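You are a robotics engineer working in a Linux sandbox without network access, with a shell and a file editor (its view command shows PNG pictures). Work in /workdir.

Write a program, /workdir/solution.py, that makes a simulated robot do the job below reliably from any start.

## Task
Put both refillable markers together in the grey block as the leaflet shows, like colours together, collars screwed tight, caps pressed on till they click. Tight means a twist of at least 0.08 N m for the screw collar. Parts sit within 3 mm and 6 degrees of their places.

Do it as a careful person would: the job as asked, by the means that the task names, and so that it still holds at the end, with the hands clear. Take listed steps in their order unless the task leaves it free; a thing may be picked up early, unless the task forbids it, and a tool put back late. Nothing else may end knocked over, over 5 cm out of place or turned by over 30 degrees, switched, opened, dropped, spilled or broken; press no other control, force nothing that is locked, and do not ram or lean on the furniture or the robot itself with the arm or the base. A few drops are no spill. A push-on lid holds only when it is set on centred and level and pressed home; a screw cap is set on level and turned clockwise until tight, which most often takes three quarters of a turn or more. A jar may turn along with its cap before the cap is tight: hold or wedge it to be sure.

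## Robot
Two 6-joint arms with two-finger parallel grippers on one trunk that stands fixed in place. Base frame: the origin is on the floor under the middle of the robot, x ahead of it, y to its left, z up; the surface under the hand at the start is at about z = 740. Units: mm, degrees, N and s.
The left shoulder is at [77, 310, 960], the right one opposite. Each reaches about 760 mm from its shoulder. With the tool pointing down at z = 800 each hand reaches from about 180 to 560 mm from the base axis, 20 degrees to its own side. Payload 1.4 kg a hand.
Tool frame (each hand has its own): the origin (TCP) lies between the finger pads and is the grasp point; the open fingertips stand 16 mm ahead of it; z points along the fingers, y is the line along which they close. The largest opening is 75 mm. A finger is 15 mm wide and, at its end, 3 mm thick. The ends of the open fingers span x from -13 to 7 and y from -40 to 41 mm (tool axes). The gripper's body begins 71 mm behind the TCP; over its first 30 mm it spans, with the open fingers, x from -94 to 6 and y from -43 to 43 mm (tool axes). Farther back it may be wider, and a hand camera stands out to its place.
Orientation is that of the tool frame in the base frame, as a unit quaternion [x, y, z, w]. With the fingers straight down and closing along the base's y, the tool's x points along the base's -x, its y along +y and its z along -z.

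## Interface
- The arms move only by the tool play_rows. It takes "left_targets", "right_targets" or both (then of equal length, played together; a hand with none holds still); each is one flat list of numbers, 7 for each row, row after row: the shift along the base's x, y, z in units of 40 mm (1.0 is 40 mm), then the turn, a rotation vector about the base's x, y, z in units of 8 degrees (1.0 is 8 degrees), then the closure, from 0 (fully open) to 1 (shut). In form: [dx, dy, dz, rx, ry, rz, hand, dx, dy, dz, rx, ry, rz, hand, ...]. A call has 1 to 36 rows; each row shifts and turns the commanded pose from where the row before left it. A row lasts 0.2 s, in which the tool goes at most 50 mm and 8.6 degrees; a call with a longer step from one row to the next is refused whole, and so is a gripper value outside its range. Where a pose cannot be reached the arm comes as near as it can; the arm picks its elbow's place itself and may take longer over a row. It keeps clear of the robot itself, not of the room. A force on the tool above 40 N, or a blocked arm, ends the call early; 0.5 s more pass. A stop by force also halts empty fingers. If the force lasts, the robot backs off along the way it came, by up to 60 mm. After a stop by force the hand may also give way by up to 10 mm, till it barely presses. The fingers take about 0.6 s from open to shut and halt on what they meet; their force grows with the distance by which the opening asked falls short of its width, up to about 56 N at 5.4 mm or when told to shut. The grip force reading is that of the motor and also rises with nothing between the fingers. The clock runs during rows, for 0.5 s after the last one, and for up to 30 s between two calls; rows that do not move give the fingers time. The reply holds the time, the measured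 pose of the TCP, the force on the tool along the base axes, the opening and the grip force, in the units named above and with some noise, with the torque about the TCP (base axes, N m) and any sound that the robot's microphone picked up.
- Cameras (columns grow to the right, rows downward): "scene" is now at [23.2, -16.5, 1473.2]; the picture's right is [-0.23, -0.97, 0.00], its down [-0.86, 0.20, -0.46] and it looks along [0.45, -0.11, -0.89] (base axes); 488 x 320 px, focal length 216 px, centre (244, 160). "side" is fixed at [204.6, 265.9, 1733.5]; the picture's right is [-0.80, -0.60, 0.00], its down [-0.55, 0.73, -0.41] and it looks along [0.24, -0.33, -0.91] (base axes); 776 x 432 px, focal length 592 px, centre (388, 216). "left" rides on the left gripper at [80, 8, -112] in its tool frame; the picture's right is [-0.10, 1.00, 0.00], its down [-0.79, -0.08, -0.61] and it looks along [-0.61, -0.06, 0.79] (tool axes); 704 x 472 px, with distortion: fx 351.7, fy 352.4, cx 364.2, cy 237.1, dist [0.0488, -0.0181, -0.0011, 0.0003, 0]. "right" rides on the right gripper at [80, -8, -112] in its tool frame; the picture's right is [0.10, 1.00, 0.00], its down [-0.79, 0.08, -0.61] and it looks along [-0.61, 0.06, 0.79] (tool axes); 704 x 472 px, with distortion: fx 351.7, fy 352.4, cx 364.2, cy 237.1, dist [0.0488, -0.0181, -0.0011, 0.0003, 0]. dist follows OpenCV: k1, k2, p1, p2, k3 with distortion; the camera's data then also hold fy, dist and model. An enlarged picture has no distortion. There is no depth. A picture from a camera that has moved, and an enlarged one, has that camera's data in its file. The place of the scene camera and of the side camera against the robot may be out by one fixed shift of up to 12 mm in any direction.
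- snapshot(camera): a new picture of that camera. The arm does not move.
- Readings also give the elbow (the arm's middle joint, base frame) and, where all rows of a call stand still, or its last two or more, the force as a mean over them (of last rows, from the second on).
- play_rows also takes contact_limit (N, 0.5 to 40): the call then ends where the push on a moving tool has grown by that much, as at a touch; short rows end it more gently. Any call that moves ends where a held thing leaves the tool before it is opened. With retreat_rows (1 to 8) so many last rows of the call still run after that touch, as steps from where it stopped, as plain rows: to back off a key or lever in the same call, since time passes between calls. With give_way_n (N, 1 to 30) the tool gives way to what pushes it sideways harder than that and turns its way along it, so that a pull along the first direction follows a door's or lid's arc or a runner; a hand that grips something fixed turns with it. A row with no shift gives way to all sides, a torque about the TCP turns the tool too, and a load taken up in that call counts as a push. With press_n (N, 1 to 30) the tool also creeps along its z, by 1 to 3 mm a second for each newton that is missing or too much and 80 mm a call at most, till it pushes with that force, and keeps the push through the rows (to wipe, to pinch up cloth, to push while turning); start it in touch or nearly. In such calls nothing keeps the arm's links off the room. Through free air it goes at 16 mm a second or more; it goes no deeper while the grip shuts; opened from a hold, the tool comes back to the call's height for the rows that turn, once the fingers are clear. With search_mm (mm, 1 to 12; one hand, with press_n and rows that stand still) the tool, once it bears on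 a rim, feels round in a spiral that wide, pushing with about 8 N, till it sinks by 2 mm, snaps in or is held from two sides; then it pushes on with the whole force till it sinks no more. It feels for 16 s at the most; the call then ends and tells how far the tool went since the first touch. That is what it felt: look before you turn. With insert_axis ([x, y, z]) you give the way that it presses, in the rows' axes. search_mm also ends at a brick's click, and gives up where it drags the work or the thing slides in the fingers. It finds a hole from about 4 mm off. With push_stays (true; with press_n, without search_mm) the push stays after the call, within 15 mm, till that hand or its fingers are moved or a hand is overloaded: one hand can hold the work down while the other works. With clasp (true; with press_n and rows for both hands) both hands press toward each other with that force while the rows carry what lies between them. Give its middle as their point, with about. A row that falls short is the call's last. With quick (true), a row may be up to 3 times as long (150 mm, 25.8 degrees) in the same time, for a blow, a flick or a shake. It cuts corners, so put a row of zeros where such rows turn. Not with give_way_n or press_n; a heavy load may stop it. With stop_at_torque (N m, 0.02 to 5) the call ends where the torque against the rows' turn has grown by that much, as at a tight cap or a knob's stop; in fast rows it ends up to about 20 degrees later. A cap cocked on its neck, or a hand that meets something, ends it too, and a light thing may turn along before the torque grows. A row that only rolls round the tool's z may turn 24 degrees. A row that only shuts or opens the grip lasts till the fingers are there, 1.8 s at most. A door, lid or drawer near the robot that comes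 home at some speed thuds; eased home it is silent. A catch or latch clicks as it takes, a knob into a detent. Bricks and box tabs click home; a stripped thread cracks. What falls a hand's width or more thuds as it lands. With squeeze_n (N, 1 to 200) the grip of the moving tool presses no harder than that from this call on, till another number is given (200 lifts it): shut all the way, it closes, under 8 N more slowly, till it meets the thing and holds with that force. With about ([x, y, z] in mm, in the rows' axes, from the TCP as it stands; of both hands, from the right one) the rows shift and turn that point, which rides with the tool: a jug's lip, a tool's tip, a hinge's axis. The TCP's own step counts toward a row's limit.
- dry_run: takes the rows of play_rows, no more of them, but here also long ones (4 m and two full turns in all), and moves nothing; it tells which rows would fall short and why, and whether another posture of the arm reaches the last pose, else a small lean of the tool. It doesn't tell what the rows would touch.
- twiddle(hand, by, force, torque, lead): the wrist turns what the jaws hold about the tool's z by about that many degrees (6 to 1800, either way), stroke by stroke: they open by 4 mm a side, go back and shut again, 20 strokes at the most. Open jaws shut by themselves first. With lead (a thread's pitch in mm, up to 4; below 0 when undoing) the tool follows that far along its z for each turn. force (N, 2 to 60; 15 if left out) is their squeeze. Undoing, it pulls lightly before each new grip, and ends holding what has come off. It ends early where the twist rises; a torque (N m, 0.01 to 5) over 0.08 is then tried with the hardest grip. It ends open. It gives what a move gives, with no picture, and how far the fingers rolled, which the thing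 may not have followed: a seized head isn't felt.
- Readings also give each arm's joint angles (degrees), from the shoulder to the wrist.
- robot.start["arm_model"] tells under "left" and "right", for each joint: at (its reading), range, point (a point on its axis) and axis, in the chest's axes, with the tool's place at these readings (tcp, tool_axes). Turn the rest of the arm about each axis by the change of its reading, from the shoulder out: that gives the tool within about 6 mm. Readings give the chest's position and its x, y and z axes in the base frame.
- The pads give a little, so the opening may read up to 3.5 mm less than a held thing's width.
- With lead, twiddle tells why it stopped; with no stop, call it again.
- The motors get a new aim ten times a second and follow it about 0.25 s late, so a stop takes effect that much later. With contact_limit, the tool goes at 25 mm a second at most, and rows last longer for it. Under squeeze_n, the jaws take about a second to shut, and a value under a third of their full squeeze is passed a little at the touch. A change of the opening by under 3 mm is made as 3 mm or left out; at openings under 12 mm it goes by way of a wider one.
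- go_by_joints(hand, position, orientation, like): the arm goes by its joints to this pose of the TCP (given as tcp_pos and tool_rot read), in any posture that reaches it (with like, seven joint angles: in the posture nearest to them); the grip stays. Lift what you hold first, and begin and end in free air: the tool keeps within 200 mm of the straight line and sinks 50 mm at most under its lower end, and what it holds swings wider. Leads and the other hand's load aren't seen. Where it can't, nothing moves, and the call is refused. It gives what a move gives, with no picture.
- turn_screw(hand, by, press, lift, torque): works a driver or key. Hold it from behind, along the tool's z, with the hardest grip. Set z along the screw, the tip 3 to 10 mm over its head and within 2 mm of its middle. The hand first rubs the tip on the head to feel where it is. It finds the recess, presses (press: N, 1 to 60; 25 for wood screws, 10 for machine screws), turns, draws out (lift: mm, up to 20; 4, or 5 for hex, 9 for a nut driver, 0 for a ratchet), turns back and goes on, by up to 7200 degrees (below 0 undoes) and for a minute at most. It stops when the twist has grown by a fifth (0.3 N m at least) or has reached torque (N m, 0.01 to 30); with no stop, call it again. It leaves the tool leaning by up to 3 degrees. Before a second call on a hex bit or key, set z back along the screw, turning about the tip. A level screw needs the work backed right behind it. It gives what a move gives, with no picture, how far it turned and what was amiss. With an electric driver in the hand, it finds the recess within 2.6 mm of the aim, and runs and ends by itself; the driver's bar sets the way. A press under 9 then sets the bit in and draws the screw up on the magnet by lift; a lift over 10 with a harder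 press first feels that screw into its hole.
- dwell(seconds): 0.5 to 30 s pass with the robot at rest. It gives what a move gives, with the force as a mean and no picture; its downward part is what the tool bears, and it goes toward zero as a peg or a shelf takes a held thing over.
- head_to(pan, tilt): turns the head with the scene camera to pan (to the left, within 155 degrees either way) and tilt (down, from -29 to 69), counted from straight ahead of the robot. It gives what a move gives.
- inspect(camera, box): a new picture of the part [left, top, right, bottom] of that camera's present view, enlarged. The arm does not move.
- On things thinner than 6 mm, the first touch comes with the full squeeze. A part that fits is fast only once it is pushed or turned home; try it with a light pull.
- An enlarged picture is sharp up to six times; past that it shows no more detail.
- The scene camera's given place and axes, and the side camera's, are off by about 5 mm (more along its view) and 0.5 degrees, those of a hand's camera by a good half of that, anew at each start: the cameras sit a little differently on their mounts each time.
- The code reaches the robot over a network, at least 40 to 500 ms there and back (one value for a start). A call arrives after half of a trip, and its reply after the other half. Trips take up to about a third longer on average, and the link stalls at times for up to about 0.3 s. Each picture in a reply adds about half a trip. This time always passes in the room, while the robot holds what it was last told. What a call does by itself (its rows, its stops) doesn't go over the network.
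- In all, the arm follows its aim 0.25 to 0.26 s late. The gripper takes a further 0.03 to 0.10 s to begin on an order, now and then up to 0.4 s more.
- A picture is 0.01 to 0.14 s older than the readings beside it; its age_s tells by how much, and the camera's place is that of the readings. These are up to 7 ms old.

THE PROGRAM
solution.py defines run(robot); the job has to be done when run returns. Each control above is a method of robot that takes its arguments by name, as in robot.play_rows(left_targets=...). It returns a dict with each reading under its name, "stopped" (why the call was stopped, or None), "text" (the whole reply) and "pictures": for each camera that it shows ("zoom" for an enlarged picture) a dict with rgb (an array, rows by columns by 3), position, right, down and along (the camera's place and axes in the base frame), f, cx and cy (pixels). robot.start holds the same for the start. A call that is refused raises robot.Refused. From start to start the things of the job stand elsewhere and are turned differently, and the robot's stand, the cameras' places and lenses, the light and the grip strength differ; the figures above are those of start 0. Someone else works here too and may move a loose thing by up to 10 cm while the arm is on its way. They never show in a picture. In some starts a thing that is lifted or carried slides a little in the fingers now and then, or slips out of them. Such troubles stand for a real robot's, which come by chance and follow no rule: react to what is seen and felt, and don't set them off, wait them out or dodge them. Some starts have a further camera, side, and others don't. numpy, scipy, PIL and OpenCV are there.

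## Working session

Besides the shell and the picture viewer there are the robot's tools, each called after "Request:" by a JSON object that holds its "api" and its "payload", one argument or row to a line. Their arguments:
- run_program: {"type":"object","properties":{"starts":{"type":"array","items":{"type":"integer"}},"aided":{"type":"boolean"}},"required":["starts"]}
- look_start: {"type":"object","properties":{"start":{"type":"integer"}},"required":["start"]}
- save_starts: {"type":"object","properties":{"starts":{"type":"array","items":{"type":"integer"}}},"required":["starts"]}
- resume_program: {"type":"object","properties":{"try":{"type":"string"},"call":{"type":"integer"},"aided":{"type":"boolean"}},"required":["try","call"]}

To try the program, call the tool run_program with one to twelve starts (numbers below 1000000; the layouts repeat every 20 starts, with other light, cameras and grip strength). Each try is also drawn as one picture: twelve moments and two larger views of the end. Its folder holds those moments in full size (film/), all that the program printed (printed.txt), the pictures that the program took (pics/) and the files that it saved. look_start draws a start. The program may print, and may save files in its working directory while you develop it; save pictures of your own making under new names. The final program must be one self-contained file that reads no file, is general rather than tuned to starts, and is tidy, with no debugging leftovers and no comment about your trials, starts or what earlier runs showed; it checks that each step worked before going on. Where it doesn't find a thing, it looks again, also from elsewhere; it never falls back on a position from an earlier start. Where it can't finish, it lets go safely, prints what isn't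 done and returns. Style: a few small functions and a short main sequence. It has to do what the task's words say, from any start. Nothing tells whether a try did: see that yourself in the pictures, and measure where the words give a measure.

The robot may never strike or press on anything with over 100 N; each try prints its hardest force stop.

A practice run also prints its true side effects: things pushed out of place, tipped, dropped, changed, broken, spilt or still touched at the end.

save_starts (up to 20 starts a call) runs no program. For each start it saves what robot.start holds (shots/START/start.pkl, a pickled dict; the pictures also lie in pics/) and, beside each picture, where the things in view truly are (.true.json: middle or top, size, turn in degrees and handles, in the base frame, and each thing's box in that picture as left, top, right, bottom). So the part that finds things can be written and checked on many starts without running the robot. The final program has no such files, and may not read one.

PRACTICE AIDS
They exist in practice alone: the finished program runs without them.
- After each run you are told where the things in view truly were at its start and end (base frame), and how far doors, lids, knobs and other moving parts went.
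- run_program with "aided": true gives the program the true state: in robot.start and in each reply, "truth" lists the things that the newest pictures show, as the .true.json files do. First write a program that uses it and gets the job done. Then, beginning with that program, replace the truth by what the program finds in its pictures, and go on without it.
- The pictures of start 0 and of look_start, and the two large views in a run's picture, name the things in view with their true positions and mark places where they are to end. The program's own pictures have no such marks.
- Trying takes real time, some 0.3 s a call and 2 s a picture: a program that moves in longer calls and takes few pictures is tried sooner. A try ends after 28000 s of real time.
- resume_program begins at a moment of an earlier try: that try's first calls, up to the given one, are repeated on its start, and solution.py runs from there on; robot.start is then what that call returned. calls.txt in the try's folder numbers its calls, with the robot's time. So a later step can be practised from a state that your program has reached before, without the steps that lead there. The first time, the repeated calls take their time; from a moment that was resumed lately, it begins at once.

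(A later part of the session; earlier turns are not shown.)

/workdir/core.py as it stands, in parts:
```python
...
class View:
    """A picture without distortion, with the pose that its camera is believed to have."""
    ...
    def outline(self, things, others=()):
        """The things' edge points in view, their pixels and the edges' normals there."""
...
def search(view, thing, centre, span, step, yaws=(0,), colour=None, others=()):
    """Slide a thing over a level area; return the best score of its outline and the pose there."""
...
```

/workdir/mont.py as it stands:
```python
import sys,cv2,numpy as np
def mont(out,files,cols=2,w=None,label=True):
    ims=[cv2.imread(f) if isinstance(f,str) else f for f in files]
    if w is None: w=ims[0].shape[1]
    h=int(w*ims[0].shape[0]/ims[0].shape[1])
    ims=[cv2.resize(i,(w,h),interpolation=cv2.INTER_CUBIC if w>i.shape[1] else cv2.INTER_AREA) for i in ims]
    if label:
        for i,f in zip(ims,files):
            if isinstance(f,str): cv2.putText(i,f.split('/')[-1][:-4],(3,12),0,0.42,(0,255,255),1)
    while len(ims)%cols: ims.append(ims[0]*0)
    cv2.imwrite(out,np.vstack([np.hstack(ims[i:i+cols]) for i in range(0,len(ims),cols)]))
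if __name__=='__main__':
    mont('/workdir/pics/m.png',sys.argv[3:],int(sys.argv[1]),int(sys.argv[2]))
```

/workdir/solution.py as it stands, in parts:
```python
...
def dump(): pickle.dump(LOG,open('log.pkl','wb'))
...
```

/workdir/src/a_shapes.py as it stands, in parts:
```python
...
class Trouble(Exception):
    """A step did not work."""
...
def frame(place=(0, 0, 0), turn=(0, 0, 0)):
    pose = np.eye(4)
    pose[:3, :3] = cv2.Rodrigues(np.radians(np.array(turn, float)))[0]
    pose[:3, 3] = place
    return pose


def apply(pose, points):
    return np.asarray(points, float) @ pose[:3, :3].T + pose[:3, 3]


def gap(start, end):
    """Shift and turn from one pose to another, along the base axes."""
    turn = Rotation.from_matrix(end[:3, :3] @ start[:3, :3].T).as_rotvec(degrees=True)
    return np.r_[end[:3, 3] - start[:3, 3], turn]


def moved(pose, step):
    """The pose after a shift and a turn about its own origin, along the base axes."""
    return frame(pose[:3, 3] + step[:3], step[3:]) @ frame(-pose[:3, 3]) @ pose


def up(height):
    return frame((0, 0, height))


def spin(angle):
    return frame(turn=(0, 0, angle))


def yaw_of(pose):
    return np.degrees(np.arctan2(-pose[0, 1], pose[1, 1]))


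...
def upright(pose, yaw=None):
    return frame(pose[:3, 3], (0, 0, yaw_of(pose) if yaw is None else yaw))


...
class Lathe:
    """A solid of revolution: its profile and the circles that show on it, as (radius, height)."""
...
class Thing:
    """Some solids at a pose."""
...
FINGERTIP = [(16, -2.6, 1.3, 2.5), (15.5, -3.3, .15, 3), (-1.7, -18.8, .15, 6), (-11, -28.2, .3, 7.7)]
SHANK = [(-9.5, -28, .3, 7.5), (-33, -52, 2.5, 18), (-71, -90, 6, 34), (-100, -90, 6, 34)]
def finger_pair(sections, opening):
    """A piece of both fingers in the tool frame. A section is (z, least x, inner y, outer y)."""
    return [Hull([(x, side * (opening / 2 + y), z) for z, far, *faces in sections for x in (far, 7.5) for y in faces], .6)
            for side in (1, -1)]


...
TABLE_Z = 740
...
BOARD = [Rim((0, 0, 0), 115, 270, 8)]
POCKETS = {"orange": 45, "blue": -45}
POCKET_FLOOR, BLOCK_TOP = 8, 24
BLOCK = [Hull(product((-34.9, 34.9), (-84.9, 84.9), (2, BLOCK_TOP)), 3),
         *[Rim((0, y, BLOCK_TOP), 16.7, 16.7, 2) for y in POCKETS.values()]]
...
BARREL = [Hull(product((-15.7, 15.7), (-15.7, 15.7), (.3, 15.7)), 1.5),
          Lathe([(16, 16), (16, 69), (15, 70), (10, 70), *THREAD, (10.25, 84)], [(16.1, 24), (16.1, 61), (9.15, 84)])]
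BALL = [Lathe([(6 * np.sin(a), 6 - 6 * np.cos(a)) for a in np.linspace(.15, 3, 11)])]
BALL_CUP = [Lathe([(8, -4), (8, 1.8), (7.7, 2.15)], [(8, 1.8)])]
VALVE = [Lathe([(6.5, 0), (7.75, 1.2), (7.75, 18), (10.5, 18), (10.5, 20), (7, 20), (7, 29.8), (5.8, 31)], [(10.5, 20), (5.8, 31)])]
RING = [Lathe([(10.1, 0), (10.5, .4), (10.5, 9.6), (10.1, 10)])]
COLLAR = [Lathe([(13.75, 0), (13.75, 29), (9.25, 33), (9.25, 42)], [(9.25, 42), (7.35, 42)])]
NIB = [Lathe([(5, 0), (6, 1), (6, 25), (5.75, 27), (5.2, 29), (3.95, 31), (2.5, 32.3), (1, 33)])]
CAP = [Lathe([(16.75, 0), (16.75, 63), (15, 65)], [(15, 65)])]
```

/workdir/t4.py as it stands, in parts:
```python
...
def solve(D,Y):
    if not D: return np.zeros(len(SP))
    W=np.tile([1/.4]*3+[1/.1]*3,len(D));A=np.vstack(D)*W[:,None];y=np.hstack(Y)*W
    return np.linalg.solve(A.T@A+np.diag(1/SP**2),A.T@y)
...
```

```bash
cd /workdir && cat > src/c_arm.py <<'E'


# ---------------------------------------------------------------- arms

# The block is out of reach of upright fingers, so they lean. A hand's pose is that of an upright
# frame on the axis of what it pinches, level with the lowest corner of the fingertips.
TOOL = frame((-3.5, 0, 17.5), (0, 148, 0))
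ROW = np.array([40, 40, 40, 8, 8, 8])
# Likely sizes of a reading's errors: the joints' play, offset and sag, the camera's mount, the board's place.
ERRORS = np.array([.15] * 6 + [2] * 6 + [1] * 6 + [3] * 3 + [.4] * 3 + [8] * 3)


class Arm:
    """An arm that learns from its camera how far it truly is from its readings."""

    def __init__(self, robot, side):
        self.robot, self.side, self.reply = robot, side, robot.start
        self.sign = 1 if side == "left" else -1
        self.model = robot.start["arm_model"][side]
        self.aim, self.lead, self.closure = self.read_tool(), np.zeros(6), 0
        self.errors, self.doubt = 0 * ERRORS, np.diag(ERRORS ** 2)
        self.camera = View(robot.start["pictures"][side])
        self.mount, self.jaws = inv(self.aim) @ self.camera.read, np.eye(4)
        self.load, self.hold = None, None

    def read(self, name):
        return np.array(self.reply[f"{self.side}_{name}"], float)

    def read_tool(self):
        return frame(self.read("tcp_pos"), Rotation.from_quat(self.read("tool_rot")).as_rotvec(degrees=True))

    def chain(self, joints):
        """The tool's pose at these joint angles, with a point and the axis of each joint."""
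        link, points, axes = frame(self.reply["chest position"]), [], []
        for point, axis, angle in zip(np.array(self.model["point"]), np.array(self.model["axis"]), joints - self.model["at"]):
            points.append(apply(link, point))
            axes.append(link[:3, :3] @ axis)
            link = link @ frame(point, axis * angle) @ frame(-point)
        tool = frame(self.model["tcp"], Rotation.from_matrix(np.transpose(self.model["tool_axes"])).as_rotvec(degrees=True))
        return link @ tool, np.array(points), np.array(axes)

    def effects(self, tool):
        """How each of the errors shifts and turns a tool that is read at this pose."""
        joints = self.read("joint angles")
        for _ in range(12):
            reached, points, axes = self.chain(joints)
            slopes = np.vstack([np.radians(np.cross(axes, reached[:3, 3] - points)).T, axes.T])
            change = solve(slopes.T @ slopes + .02 * np.eye(len(joints)), slopes.T @ gap(reached, tool))
            joints += change / max(1, abs(change).max() / 20)
            if abs(change).max() < .05:
                break
        slopes = slopes[:, axes.any(1)]
        return np.hstack([slopes, slopes, slopes * slopes[2] / 7, np.kron(np.eye(2), tool[:3, :3]), np.eye(6, 3)])

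    def believed(self, tool):
        return moved(tool, self.effects(tool) @ self.errors)

    def learn(self, view):
        """Correct the errors by a view whose true pose is known (a Kalman step)."""
        tool = view.read @ inv(self.mount)
        effects, noise = self.effects(tool), np.diag(np.square([.3] * 3 + [.08] * 3))
        gain = self.doubt @ effects.T @ inv(effects @ self.doubt @ effects.T + noise)
        self.errors += gain @ (gap(tool, view.pose @ inv(self.mount)) - effects @ self.errors)
        self.doubt -= gain @ effects @ self.doubt

    @property
    def pose(self):
        return self.believed(self.read_tool()) @ self.jaws @ inv(TOOL)

    def fingers(self):
        tool = self.pose @ TOOL
        return [Thing("fingers", finger_pair(piece, self.read("opening")), tool) for piece in (FINGERTIP, SHANK)]

    def facing(self, pose):
        """An upright pose at that place, turned as suits this arm."""
        x, y, _ = pose[:3, 3] - self.reply["chest position"] - self.model["point"][0]
        return upright(pose, np.degrees(np.arctan2(y, x)) - 10 * self.sign)

    def look(self, points=None):
        """A picture from the hand's camera, enlarged about these points if any are given."""
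        self.camera.pose = self.believed(self.read_tool()) @ self.mount
        box = [0, 0, *map(int, self.camera.size)] if points is None else self.camera.box(points)
        view = View(self.robot.inspect(camera=self.side, box=box)["pictures"]["zoom"])
        view.pose = self.believed(view.read @ inv(self.mount)) @ self.mount
        return view

    def follow(self, path, **options):
        """Lead the hand through these poses, one row each. Returns why it was stopped, if it was."""
        aims, before = [self.aim], self.read_tool()
        for pose in path:
            wanted = tool = pose @ TOOL @ inv(self.jaws)
            for _ in range(3):
                tool = moved(wanted, -self.effects(tool) @ self.errors)
            aims.append(moved(tool, self.lead))
        self.play([gap(a, b) for a, b in zip(aims, aims[1:])], **options)
        self.aim = self.read_tool() if self.reply["stopped"] else aims[-1]
        kept = np.where(np.arange(len(ERRORS)) < 6, np.exp(-norm(gap(before, self.read_tool())) / 120), 1)
        self.errors, self.doubt = kept * self.errors, np.outer(kept, kept) * self.doubt + np.diag((1 - kept ** 2) * ERRORS ** 2)
        return self.reply["stopped"]

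    def play(self, steps, **options):
        rows = [float(number) for step in steps for number in (*step / ROW, self.closure)]
        self.reply = self.robot.play_rows(**{f"{self.side}_targets": rows}, **options)
        if self.load:
            self.load.pose = self.pose @ self.hold

    def go(self, goal, stride=25, within=None):
        """Move in a straight line; with within, make up for the joints' give till that near."""
        start = self.pose
        way = gap(start, goal)
        count = min(36, 1 + int(max(norm(way[:3]) / stride, norm(way[3:]) / 6)))
        if self.follow([moved(start, way * (row + 1) / count) for row in range(count)]):
            raise Trouble(f"the {self.side} arm met something")
        for _ in range(5 if within else 0):
            miss = gap(self.pose, goal)
            if norm(miss) < within:
                break
            self.lead = np.clip(self.lead + .8 * miss, -4, 4)
            self.follow([goal])

    def grip(self, opening, squeeze=20):
        self.closure = 1 - opening / 75
        self.play([np.zeros(6)] * 2, squeeze_n=squeeze)
        return self.read("opening")
E
cat > src/d_task.py <<'E'


# ---------------------------------------------------------------- finding things

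# For each kind of part, in the leaflet's order: its colour at some height, what it stands in, its size,
# the height and force at which it is held, and the heights in the marker at which its foot enters and ends.
Kind = namedtuple("Kind", "solids colour stand width height hold squeeze mouth seat")
RACK = [Lathe([(13, 0), (13, 10)])]
KINDS = {
    "barrel": Kind(BARREL, ("own", 75), None, 32, 84, 45, 20, BLOCK_TOP - POCKET_FLOOR, 0),
    "ball": Kind(BALL, None, BALL_CUP, 12, 12, 2.8, 10, 84, 82),
    "valve": Kind(VALVE, ("green", 25), RACK, 14, 31, 21, 15, 84, 66),
    "ring": Kind(RING, ("dark", 12), None, 21, 10, 1.2, 3, 97, 86),
    "collar": Kind(COLLAR, ("own", 15), None, 27.5, 42, 10, 15, 97, 75),
    "nib": Kind(NIB, ("pale", 24), RACK, 12, 33, 17.5, 8, 112, 97),
    "cap": Kind(CAP, ("own", 32), None, 33.5, 65, 25, 20, 130, 70),
}


class Part(Thing):
    def __init__(self, colour, noun):
        self.colour, self.noun, self.kind, self.placed = colour, noun, KINDS[noun], False
        super().__init__(f"{colour} {noun}", self.kind.solids)


def around(pose, radius, low, high):
    return apply(pose, [(radius * np.cos(a), radius * np.sin(a), z) for a in np.arange(8) * np.pi / 4 for z in (low, high)])


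def refine(view, things, others, pivot, spread, reach):
    """Move the things to where the view shows them, up to reach mm away. Returns how well they match."""
    reach = 2 + int(reach * view.f / norm(pivot[:3, 3] - view.pose[:3, 3]))
    motion, match = fit(view, things, others, pivot, spread, reach)
    if match > .45:
        for thing in things:
            thing.pose = motion @ thing.pose
    return match


class Bench:
    """Where everything is."""

    def __init__(self, robot):
        self.robot = robot
        self.arms = [Arm(robot, side) for side in ("left", "right")]
        self.board, self.block = Thing("board", BOARD), Thing("block", BLOCK)
        self.parts = [Part(colour, noun) for noun in KINDS for colour in POCKETS]

    def things(self):
        return [thing for thing in (self.block, *self.parts) if thing.pose is not None]

    def marker(self, colour):
        return [part for part in self.parts if part.placed and part.colour == colour]

    def head_view(self, wide, points):
        return View(self.robot.inspect(camera="scene", box=wide.box(points))["pictures"]["zoom"], wide.pose)

    def find_board(self):
        self.robot.head_to(pan=0, tilt=55)
        self.head = wide = View(self.robot.snapshot(camera="scene")["pictures"]["scene"])
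        _, self.board.pose = search(wide, self.board, frame((480, 0, TABLE_Z + 10)), (200, 240), 8, np.arange(-90, 90, 2))
        self.block.pose = self.board.pose
        view = self.head_view(wide, around(self.board.pose, 300, 0, 0))
        if refine(view, [self.board, self.block], [], self.board.pose, [10, 10, 10, 1, 1, 2], 12) < .7:
            raise Trouble("no board")
        wide.pose = upright(self.board.pose) @ inv(self.board.pose) @ wide.pose
        self.board.pose = self.block.pose = upright(self.board.pose)

    def find_parts(self):
        for colour, side in (("orange", 1), ("blue", -1)):
            centre = self.board.pose @ frame((0, side * 170, 0))
            view = self.head_view(self.head, around(centre, 120, 0, 80))
            others = [self.block]
            for noun in ("cap", "collar", "barrel", "valve", "ring", "nib", "ball"):
                part = next(part for part in self.parts if part.name == f"{colour} {noun}")
                probe = part.kind.colour and (part.kind.colour[0].replace("own", colour), part.kind.colour[1])
                shape = Thing(noun, BALL + BALL_CUP) if noun == "ball" else part
                _, part.pose = search(view, shape, centre @ up(4 * (noun == "ball")), (130, 170), 1.5, colour=probe, others=others)
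                others.append(part)

    def sight(self, arm, guesses=(np.zeros(6),)):
        """Let the arm learn where it is from how its camera sees block and board."""
        view, best = arm.look(), (.7, None)
        believed, fingers = view.pose, arm.fingers()
        spread = np.sqrt(np.diag(arm.effects(arm.read_tool()) @ arm.doubt @ arm.effects(arm.read_tool()).T))
        for guess in guesses:
            view.pose = believed @ frame(guess[:3], guess[3:])
            for reach in (int(8 + 3 * spread.max()), 4):
                near = [Thing(f.name, f.solids, view.pose @ inv(believed) @ f.pose) for f in fingers]
                motion, match = fit(view, [self.block, self.board], self.things() + near, view.pose,
                                    [2 + spread[:3].max()] * 3 + [.7 + spread[3:].max()] * 3, reach)
                view.pose = inv(motion) @ view.pose
            best = max(best, (match, view.pose), key=lambda pair: pair[0])
            if match > .9:
                break
        match, view.pose = best
        if view.pose is not None:
            arm.learn(view)
        return view.pose is not None

    def measure(self, arm, view, things, pivot, spread, reach):
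        stands = [Thing("stand", part.kind.stand, part.pose) for part in things if part in self.parts and part.kind.stand and not part.placed and part is not arm.load]
        return refine(view, things, self.things() + stands + arm.fingers(), pivot, spread, reach)


# ---------------------------------------------------------------- handling

def travel(bench, arm, goal):
    """Rise over everything on the board and go to above the goal."""
    level = max(part.pose[2, 3] + part.kind.height for part in bench.parts if part is not arm.load)
    level += 15 + (arm.load.kind.hold if arm.load else 0)
    for pose in (arm.pose, goal):
        arm.go(up(max(0, level - pose[2, 3])) @ pose)


def park(arm):
    arm.go(frame((330, 330 * arm.sign, TABLE_Z + 200)))


def calibrate(bench, arm):
    arm.go(arm.facing(bench.block.pose @ frame((-90, 130 * arm.sign, 135))) @ frame(turn=(0, 17, 0)))
    tips, shanks = arm.fingers()
    view = arm.look(apply(tips.pose, list(product((-25, 15), (-52, 52), (-10, 22)))))
    for reach in (9, 1):
        tips, shanks = arm.fingers()
        refine(view, [tips], [shanks], tips.pose, [3, 3, 3, .1, .1, .1], reach)
        arm.jaws = arm.jaws @ inv(shanks.pose) @ tips.pose
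    if not bench.sight(arm, [np.array([0, 0, 0, 0, 0, roll]) for roll in (0, 3, -3, 6, -6)]):
        raise Trouble("no sight")
    arm.go(arm.facing(bench.block.pose @ frame((-40, 60 * arm.sign, 100))))
    bench.sight(arm)


STANDING = [3, 3, .5, .1, .1]
HELD = [3, 1, 3, 1, 5]


def see_standing(bench, arm, part, reach):
    view = arm.look(around(part.pose, part.kind.width / 2 + reach + 4, -reach, part.kind.height + reach))
    return bench.measure(arm, view, [part], part.pose, STANDING + [5 if part.noun == "barrel" else .01], reach)


def see_held(bench, arm, view=None, reach=3):
    part = arm.load
    view = view or arm.look(around(part.pose, part.kind.width / 2 + 8, -5, part.kind.height + 5))
    match = bench.measure(arm, view, [part], arm.pose @ up(4), HELD + [5 if part.noun == "barrel" else .01], reach)
    arm.hold = inv(arm.pose) @ part.pose
    return match


def pick(bench, arm, part):
    kind = part.kind
    arm.closure = 1 - (kind.width + 16) / 75
    travel(bench, arm, arm.facing(part.pose))
    bench.sight(arm)
    for height, reach, within in ((kind.height + 8, 6, 2), (kind.hold, 3, .8), (kind.hold, 2, .6)):
        if see_standing(bench, arm, part, reach) < .45:
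            raise Trouble(f"the {part.name} is not where it was")
        arm.go(arm.facing(part.pose) @ up(height), 10, within)
    if arm.grip(0, kind.squeeze) < kind.width / 2:
        raise Trouble(f"the {part.name} was missed")
    arm.load, arm.hold = part, inv(arm.pose) @ part.pose
    see_held(bench, arm)
    arm.go(up(15) @ arm.pose, 4)
    if see_held(bench, arm) < .45:
        raise Trouble(f"the {part.name} is not in the fingers")


def seat_of(bench, part):
    """The foot of the marker that the part belongs to."""
    marker = bench.marker(part.colour)
    return marker[0].pose if marker else bench.block.pose @ frame((0, POCKETS[part.colour], POCKET_FLOOR))


def hand_for(bench, arm, height):
    """The pose of the hand that puts its load on the marker's axis, with its foot at that height."""
    axis = seat_of(bench, arm.load) @ up(height)
    turn = (yaw_of(arm.facing(axis)) - yaw_of(axis @ inv(arm.hold)) + 180) % 360 - 180
    return axis @ spin(90 * round(turn / 90) if arm.load.noun == "barrel" else turn) @ inv(arm.hold)


def line_up(bench, arm, part, height, tries=5):
    kind = part.kind
    for _ in range(tries):
        mouth = seat_of(bench, part) @ up(kind.mouth)
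        view = arm.look(np.vstack([around(mouth, 26, -35, 0), around(part.pose, 20, 0, kind.height + 4)]))
        if see_held(bench, arm, view) < .45:
            raise Trouble(f"the {part.name} is not in the fingers")
        if part.noun == "barrel":
            bench.sight(arm)
        else:
            bench.measure(arm, view, bench.marker(part.colour), mouth, [2, 2, .5, .5, .5, .01], 3)
        goal = hand_for(bench, arm, height)
        miss = gap(part.pose, goal @ arm.hold)
        log("line", part.name, miss)
        if norm(miss[:2]) < .45 and norm(miss[2:]) < 1.2:
            return True
        arm.go(goal, 6, .4)


def place(bench, arm, part):
    kind = part.kind
    travel(bench, arm, hand_for(bench, arm, kind.mouth + 10))
    arm.go(hand_for(bench, arm, kind.mouth + 10), 15)
    bench.sight(arm)
    line_up(bench, arm, part, kind.mouth + 2)
    arm.go(hand_for(bench, arm, kind.seat), 2)
    see_held(bench, arm)
    log("down", part.name, gap(seat_of(bench, part), part.pose))


def release(bench, arm):
    part, arm.load = arm.load, None
    arm.grip(part.kind.width + 12)
    part.placed = True
    arm.go(up(part.kind.height - part.kind.hold + 8) @ arm.pose, 10)
    arm.look(around(seat_of(bench, part), 25, 50, 135))


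def run(robot):
    bench = Bench(robot)
    for arm in bench.arms:
        park(arm)
    bench.find_board()
    bench.find_parts()
    arm = bench.arms[0]
    calibrate(bench, arm)
    for part in bench.parts[:10:2]:
        pick(bench, arm, part)
        place(bench, arm, part)
        release(bench, arm)
E
cat > src/z_dev.py <<'E'


# ================= development only
import pickle as _pk, traceback as _tb, os as _os, sys as _sys
np.set_printoptions(suppress=True, precision=2, linewidth=220)
_LOG, _N, _ROWS = [], [0], []
def log(*a):
    _LOG.append(f"[{_N[0]}] " + " ".join(f"{x:.2f}" if isinstance(x, float) else str(x) for x in a))
_fit = fit
_K = [0]
def fit(view, things, others, pivot, spread, reach):
    M, q = _fit(view, things, others, pivot, spread, reach)
    name = things[0].name.replace(' ', '_') + ('+' if len(things) > 1 else '')
    log("  fit", name, "q", float(q), "d", gap(np.eye(4), inv(pivot) @ M @ pivot), "at", (M @ pivot)[:3, 3])
    if DRAW:
        tr = [Thing(t.name, t.solids, M @ t.pose) for t in things]
        im = view.__dict__.setdefault('_im', view.rgb[..., ::-1].copy())
        if view.__dict__.get('_last') == name: im[:] = view.rgb[..., ::-1]
        view._last = name
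        for p in view.outline(tr, [o for o in others if o not in things] + tr)[1]:
            cv2.circle(im, tuple(int(c) for c in p * 16), 12, (255, 0, 255) if q > .45 else (0, 0, 255), -1, 16, 4)
        cv2.imwrite(f"o{_N[0]:03d}.jpg", im)
    return M, q
class _Robot:
    def __init__(s, r): s._r = r; s.start = r.start; s.Refused = r.Refused
    def __getattr__(s, n):
        def call(**k):
            r = getattr(s._r, n)(**k); _N[0] += 1
            for h in ('left', 'right'):
                if h + '_targets' in k:
                    rows = np.reshape(k[h + '_targets'], (-1, 7))
                    snd = [l for l in r['text'].split('\n') if l and not l.startswith(('left_', 'right_', 'time', 'chest', 'head'))]
                    log("    ", h[0], len(rows), (rows[:, :6].sum(0) * ROW).round(1), {a: b for a, b in k.items() if 'targets' not in a} or '', 't', r['time'], 'F', r[h + '_wrist_force'], 'M', r[h + '_moment'], 'op', r[h + '_opening'], r[h + '_grasp_force'], r['stopped'] or '', snd or '')
                    _ROWS.append((_N[0], h, k, {a: b for a, b in r.items() if a != 'pictures'}))
            if r.get('truth'): _ROWS.append((_N[0], 'truth', k, r['truth']))
            return r
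        return call
_run = run
DRAW = True
def run(robot):
    try: _run(_Robot(robot))
    except Exception:
        log(_tb.format_exc()); print(_tb.format_exc()[-500:])
    open('log.txt', 'w').write('\n'.join(_LOG) + '\n'); _pk.dump(_ROWS, open('rows.pkl', 'wb'))
E
cat > mk.sh <<'E'
#!/bin/sh
cd /workdir; cat src/a_shapes.py src/b_vision.py src/c_arm.py src/d_task.py > core.py; cat core.py $1 src/z_dev.py > solution.py; python3 -c "import solution"
E
chmod +x mk.sh; ./mk.sh
```

```text
(no output)
```

Request:
{"api": "run_program", "payload": {
  "starts": [3],
  "aided": true
}}

```text
start 3: the program ran to its end; ended at 105 s after 95 calls; force stops 0; side effects: pen ball0 is still touched; picture: runs/006_start3/film.png
truly, at the start (base frame, mm): marker barrel middle [610.0, 135.0, 792.0], turned -90.0 degrees; mixing ball middle [470.0, 230.0, 760.0], turned -90.0 degrees; paint valve middle [470.0, 130.0, 765.0], turned -90.0 degrees; foam ring middle [535.0, 205.0, 755.0], turned -90.0 degrees; felt nib middle [470.0, 180.0, 767.0], turned -90.0 degrees; marker barrel middle [610.0, -135.0, 792.0], turned -90.0 degrees; mixing ball middle [470.0, -230.0, 760.0], turned -90.0 degrees; paint valve middle [470.0, -130.0, 765.0], turned -90.0 degrees; foam ring middle [535.0, -205.0, 755.0], turned -90.0 degrees; felt nib middle [470.0, -180.0, 767.0], turned -90.0 degrees; screw collar middle [537.0, 135.0, 771.0], turned -90.0 degrees; marker cap middle [610.0, 210.0, 782.0], turned -90.0 degrees; screw collar middle [537.0, -135.0, 771.0], turned -90.0 degrees; marker cap middle [610.0, -210.0, 782.0], turned -90.0 degrees
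truly, at the end (base frame, mm): marker barrel middle [540.0, 45.0, 801.0], turned -89.0 degrees; mixing ball middle [541.0, 48.0, 849.0], turned -108.0 degrees; paint valve middle [470.0, 130.0, 765.0], turned -90.0 degrees; foam ring middle [535.0, 205.0, 755.0], turned -90.0 degrees; felt nib middle [470.0, 180.0, 767.0], turned -90.0 degrees; marker barrel middle [610.0, -135.0, 792.0], turned -90.0 degrees; mixing ball middle [470.0, -230.0, 760.0], turned -90.0 degrees; paint valve middle [470.0, -130.0, 765.0], turned -90.0 degrees; foam ring middle [535.0, -205.0, 755.0], turned -90.0 degrees; felt nib middle [470.0, -180.0, 767.0], turned -90.0 degrees; screw collar middle [537.0, 135.0, 771.0], turned -90.0 degrees; marker cap middle [610.0, 210.0, 782.0], turned -90.0 degrees; screw collar middle [537.0, -135.0, 771.0], turned -90.0 degrees; marker cap middle [610.0, -210.0, 782.0], turned -90.0 degrees; filling block middle [540.0, 0.0, 762.0], turned -90.0 degrees; marker ware board middle [540.0, 0.0, 749.0], turned -90.0 degrees
t call last):
  File "solution.py", line 728, in run
    try: _run(_Robot(robot))
         ~~~~^^^^^^^^^^^^^^^
  File "solution.py", line 686, in run
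    place(bench, arm, part)
    ~~~~~^^^^^^^^^^^^^^^^^^
  File "solution.py", line 662, in place
    line_up(bench, arm, part, kind.mouth + 2)
    ~~~~~~~^^^^^^^^^^^^^^^^^^^^^^^^^^^^^^^^^^
  File "solution.py", line 644, in line_up
    raise Trouble(f"the {part.name} is not in the fingers")
<run_path>.Trouble: the orange ball is not in the fingers
```

```bash
cd /workdir/runs/006_start3 && grep -v "     [lr] 1 " log.txt | cut -c1-170 | head -75; cd /workdir; python3 mont.py 4 400 $(ls runs/006_start3/o*.jpg | tail -n +2 | head -24)
```

```text
[1]      l 6 [  57.  -117.1  -14.9   -0.4  -32.    -0.2]  t 1.90 F [1.6, 0.1, 2.2] M [0.03, 0.05, -0.01] op 75.00 0.00  ["left joints allow a turn about the tool's z of: 
[2]      r 7 [ 76.1 145.4 -15.2   0.5 -32.    0.4]  t 4.20 F [2.0, -0.9, 1.1] M [-0.01, 0.02, 0.04] op 75.00 0.10  ["right joints allow a turn about the tool's z of: [130
[5]   fit board+ q 0.98 d [-1.93  3.44  8.61  0.22 -0.52  0.55] at [550.07   3.44 758.61]
[8]      l 10 [ 133.8 -198.4  -46.1    4.8   16.5  -32.6]  t 11.70 F [-6.1, 1.0, -0.8] M [-0.02, -0.02, -0.01] op 75.00 0.10  ["left joints allow a turn about the tool's 
[9]   fit fingers q 0.82 d [-0.15 -0.44 -2.17  0.05 -0.01 -0.06] at [459.4  132.25 914.23]
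[9]   fit fingers q 0.79 d [-0.   -0.   -0.01  0.01 -0.01 -0.02] at [459.4  132.25 914.24]
[10]   fit block+ q 0.99 d [ 1.77 -7.56 -0.55  0.67 -3.39  4.42] at [372.15 200.81 992.37]
[10]   fit block+ q 1.00 d [ 0.01  0.06  0.01  0.01 -0.   -0.  ] at [ 378.13  192.02 1003.79]
[11]      l 4 [ 37.2 -69.3 -45.1  -7.9 -14.4 -10.1]  t 14.40 F [-3.0, 2.0, 0.1] M [0.03, 0.03, -0.02] op 75.00 0.10  ["left joints allow a turn about the tool's z of: [10
[12]   fit block+ q 0.99 d [ 0.45  0.21  1.45 -0.04  0.14  0.16] at [412.79 147.71 926.79]
[12]   fit block+ q 0.99 d [-0.02  0.02 -0.01  0.    0.    0.  ] at [410.03 148.93 927.39]
[14]      l 6 [110.8  72.1  -2.8   0.   -0.   11.4]  t 18.70 F [-9.2, 2.7, -1.0] M [-0.02, -0.03, 0.02] op 47.90 0.10  ["left joints allow a turn about the tool's z of: [
[15]   fit block+ q 1.00 d [-0.36 -0.12 -0.5  -0.03  0.02  0.14] at [506.52 203.76 926.66]
[15]   fit block+ q 1.00 d [-0.    0.01 -0.    0.    0.    0.  ] at [507.76 203.86 926.58]
[16]   fit orange_barrel q 0.83 d [ 0.36  0.43  0.81  0.14 -0.06  0.19] at [618.63 139.53 759.42]
[18]   fit orange_barrel q 0.88 d [-0.02  0.17  0.09  0.05 -0.07 -0.05] at [618.6  139.7  759.51]
[19]      l 5 [ -0.2   0.2 -47.   -0.    0.    0. ]  t 23.10 F [1.1, -0.7, 0.2] M [0.02, 0.05, 0.0] op 47.90 0.00  ["left joints allow a turn about the tool's z of: [100.
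[23]   fit orange_barrel q 0.81 d [ 0.52 -0.66  0.44  0.05 -0.03 -0.27] at [619.14 139.05 759.95]
[28]      l 2 [0. 0. 0. 0. 0. 0.] {'squeeze_n': 20} t 33.00 F [-6.8, 2.1, -0.8] M [-0.02, 0.0, 0.01] op 31.40 16.80  ["left joints allow a turn about the tool's z of: [10
[29]   fit orange_barrel q 0.77 d [-0.28 -0.65 -0.   -0.05  0.29 -0.02] at [617.78 138.23 807.72]
[30]      l 4 [-0.7 -0.4 13.8  0.1  0.3 -0.1]  t 35.10 F [3.3, -1.8, -1.8] M [-0.02, 0.04, 0.0] op 31.40 15.90  ["left joints allow a turn about the tool's z of: [100.0, 
[31]   fit orange_barrel q 0.81 d [ 0.02  0.43 -0.01  0.1  -0.34 -0.01] at [616.76 139.17 821.47]
[32]      l 4 [-1.4  0.  83.9  0.2  0.6 -0.1]  t 37.40 F [-9.9, 2.4, -2.5] M [-0.02, -0.02, -0.01] op 31.40 16.00  ["left joints allow a turn about the tool's z of: [100.
[33]      l 5 [-68.8 -88.8   0.3  -0.4  -0.5   0.3]  t 39.20 F [4.3, -2.5, 0.7] M [-0.01, 0.05, 0.01] op 31.40 15.60  ["left joints allow a turn about the tool's z of: [1
[34]      l 5 [ -0.2   0.2 -66.3  -0.    0.    0. ]  t 41.00 F [1.1, -0.2, 1.0] M [0.04, 0.06, -0.03] op 31.40 15.60  ["left joints allow a turn about the tool's z of: [1
[35]   fit block+ q 0.94 d [ 0.07  1.11  0.13 -0.01  0.25  0.02] at [436.16 112.09 906.63]
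[35]   fit block+ q 0.95 d [-0.    0.03  0.    0.01  0.   -0.  ] at [435.23 112.57 904.69]
[36]   fit orange_barrel q 0.78 d [ 0.04 -1.34 -1.09 -0.19  0.85 -0.2 ] at [545.53  46.76 837.71]
[37]   fit block+ q 0.95 d [-0.1   0.15  0.04  0.03  0.03  0.  ] at [435.25 112.3  904.87]
[37]   fit block+ q 0.95 d [-0.    0.01 -0.    0.    0.   -0.  ] at [435.19 112.57 904.65]
[37] line orange barrel [ 4.1   0.9  -6.28 -0.42 -1.39  0.27]
[38]      l 2 [ 0.4  1.2 -7.  -0.2 -0.8  0.2]  t 44.50 F [5.2, -3.2, 0.9] M [0.01, 0.1, 0.0] op 31.40 15.70  ["left joints allow a turn about the tool's z of: [110.0, -12
[42]   fit orange_barrel q 0.80 d [-0.17  0.25  0.3  -0.07 -0.27 -0.01] at [548.91  49.65 832.81]
[43]   fit block+ q 0.97 d [-0.29  0.43  0.02 -0.07 -0.03 -0.07] at [435.82 113.03 894.95]
[43]   fit block+ q 0.98 d [ 0.17 -0.02 -0.05 -0.   -0.03 -0.01] at [435.89 113.91 894.19]
[43] line orange barrel [-0.06 -0.43 -0.31 -0.    0.25 -0.08]
[44]      l 9 [  0.1  -0.6 -17.9   0.1   0.2  -0. ]  t 51.60 F [0.4, 0.0, 0.4] M [0.02, 0.01, 0.01] op 31.40 15.80  ["left joints allow a turn about the tool's z of: [110
[45]   fit orange_barrel q 0.75 d [-0.26 -0.18  0.34 -0.1  -0.65 -1.26] at [548.8   49.01 817.12]
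[45] down orange barrel [ 0.08 -0.14  2.82 -0.26 -0.54 -1.51]
[46]      l 2 [0. 0. 0. 0. 0. 0.] {'squeeze_n': 20} t 53.50 F [1.8, -0.2, -0.5] M [-0.02, 0.03, 0.0] op 44.20 0.10  ["left joints allow a turn about the tool's z of: [110
[47]      l 5 [-0.4  0.1 47.2  0.1 -0.2 -0.3]  t 55.30 F [2.1, -1.0, -2.7] M [-0.04, -0.06, -0.04] op 44.20 0.00  ["left joints allow a turn about the tool's z of: [110.0
[50]      l 8 [-68.6 185.    0.4   0.1   0.7   7. ]  t 59.70 F [0.5, -0.4, 1.0] M [0.01, 0.07, 0.05] op 29.40 0.10  ["left joints allow a turn about the tool's z of: [100
[51]   fit block+ q 0.91 d [-1.27 -1.37 -0.28  0.21  0.03  0.17] at [358.65 280.75 935.4 ]
[51]   fit block+ q 0.91 d [-0.05 -0.12 -0.02 -0.02  0.01 -0.  ] at [360.9  282.36 937.8 ]
[52]   fit orange_ball q 0.50 d [-0.75  1.21 -0.03  0.    0.    0.  ] at [477.11 233.46 762.58]
[53]      l 9 [ -2.5   0.7 -87.8   0.2   0.1   0.1]  t 63.30 F [-0.2, 0.2, 2.6] M [0.04, 0.1, 0.03] op 29.40 0.00  ["left joints allow a turn about the tool's z of: [100.
[55]   fit orange_ball q 0.80 d [ 0.05  0.87 -0.51  0.    0.    0.  ] at [477.16 234.33 762.07]
[56]      l 2 [  0.    0.9 -17.7  -0.   -0.    0.1]  t 66.00 F [0.0, -0.1, 1.5] M [0.0, 0.09, -0.01] op 29.40 0.10  ["left joints allow a turn about the tool's z of: [100
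[57]   fit orange_ball q 0.78 d [ 0.26 -0.22 -0.31  0.    0.    0.  ] at [477.42 234.12 761.76]
[59]      l 2 [0. 0. 0. 0. 0. 0.] {'squeeze_n': 10} t 70.00 F [-0.5, -0.2, 1.6] M [0.01, 0.03, -0.02] op 10.60 21.10  ["left joints allow a turn about the tool's z of: [1
[60]   fit orange_ball q 0.68 d [ 3.47 -1.04 -1.55 -0.05 -3.2   0.  ] at [480.75 231.25 766.04]
[61]      l 4 [ 0.4 -0.7 14.  -0.2 -0.2 -0.2]  t 72.10 F [1.1, -1.3, -2.7] M [-0.04, -0.04, -0.02] op 10.60 21.30  ["left joints allow a turn about the tool's z of: [100.
[62]   fit orange_ball q 0.94 d [-2.84  0.46  0.47 -0.12 -1.7   0.  ] at [475.45 234.64 781.65]
[63]      l 4 [ 0.4 -0.1 92.6 -0.  -0.1  0. ]  t 74.20 F [-0.6, 0.8, -1.4] M [0.0, -0.08, -0.02] op 10.60 21.10  ["left joints allow a turn about the tool's z of: [100.0,
[64]      l 8 [  70.6 -185.2    1.     2.3    3.7  -18. ]  t 76.70 F [2.5, -0.6, -0.2] M [-0.03, 0.02, 0.03] op 10.60 21.00  ["left joints allow a turn about the tool's z
[66]   fit block+ q 0.98 d [ 1.18  0.15 -0.68 -0.08  0.08 -0.12] at [454.65 131.38 943.45]
[66]   fit block+ q 0.95 d [ 0.04 -0.02  0.   -0.   -0.01 -0.  ] at [453.94 128.96 942.48]
[67]   fit orange_ball q 0.56 d [-0.46 -0.77  1.35 -0.07 -0.54 -0.  ] at [547.35  47.11 870.74]
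[67]   fit orange_barrel q 0.88 d [ 1.05 -0.29 -1.53  0.12  0.54  0.  ] at [549.99  48.38 851.91]
[67] line orange ball [  1.97   0.1  -10.63   0.48   0.93   0.14]
[68]      l 2 [  2.1  -0.1 -10.8   0.5   0.9   0.1]  t 80.00 F [-3.5, 0.8, 0.0] M [0.0, 0.02, -0.01] op 10.60 20.80  ["left joints allow a turn about the tool's z of: [10
[74]   fit orange_ball q 0.66 d [ 3.29 -0.87 -0.94  0.04  3.24  0.  ] at [551.83  45.01 857.87]
[74]   fit orange_barrel q 0.92 d [-0.3  -1.19  0.36  0.21  0.2   0.  ] at [549.67  47.2  852.27]
[74] line orange ball [-1.78  1.22  1.17 -1.73 -2.29 -0.05]
[81]   fit orange_ball q 0.54 d [-2.28 -1.62  2.43  0.04  0.3  -0.  ] at [544.31  49.09 861.49]
[81]   fit orange_barrel q 0.94 d [ 0.06 -0.37 -0.24 -0.07 -0.11  0.  ] at [549.73  46.83 852.03]
[81] line orange ball [ 3.58 -0.46 -1.54 -0.44 -0.44 -0.1 ]
[88]   fit orange_ball q 0.52 d [ 0.2  -1.02 -0.61  0.11 -0.02 -0.  ] at [550.34  47.99 857.24]
[88]   fit orange_barrel q 0.93 d [ 0.34  2.15  0.41  0.02  0.1  -0.  ] at [550.11  48.98 852.44]
[88] line orange ball [0.63 2.81 0.6  0.   0.21 0.34]
[95]   fit orange_ball q 0.42 d [ 0.55 -1.   -0.15 -0.01 -0.37 -0.  ] at [550.82  50.45 857.8 ]
[95] Traceback (most recent call last):
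  File "solution.py", line 728, in run
    try: _run(_Robot(robot))
         ~~~~^^^^^^^^^^^^^^^
```

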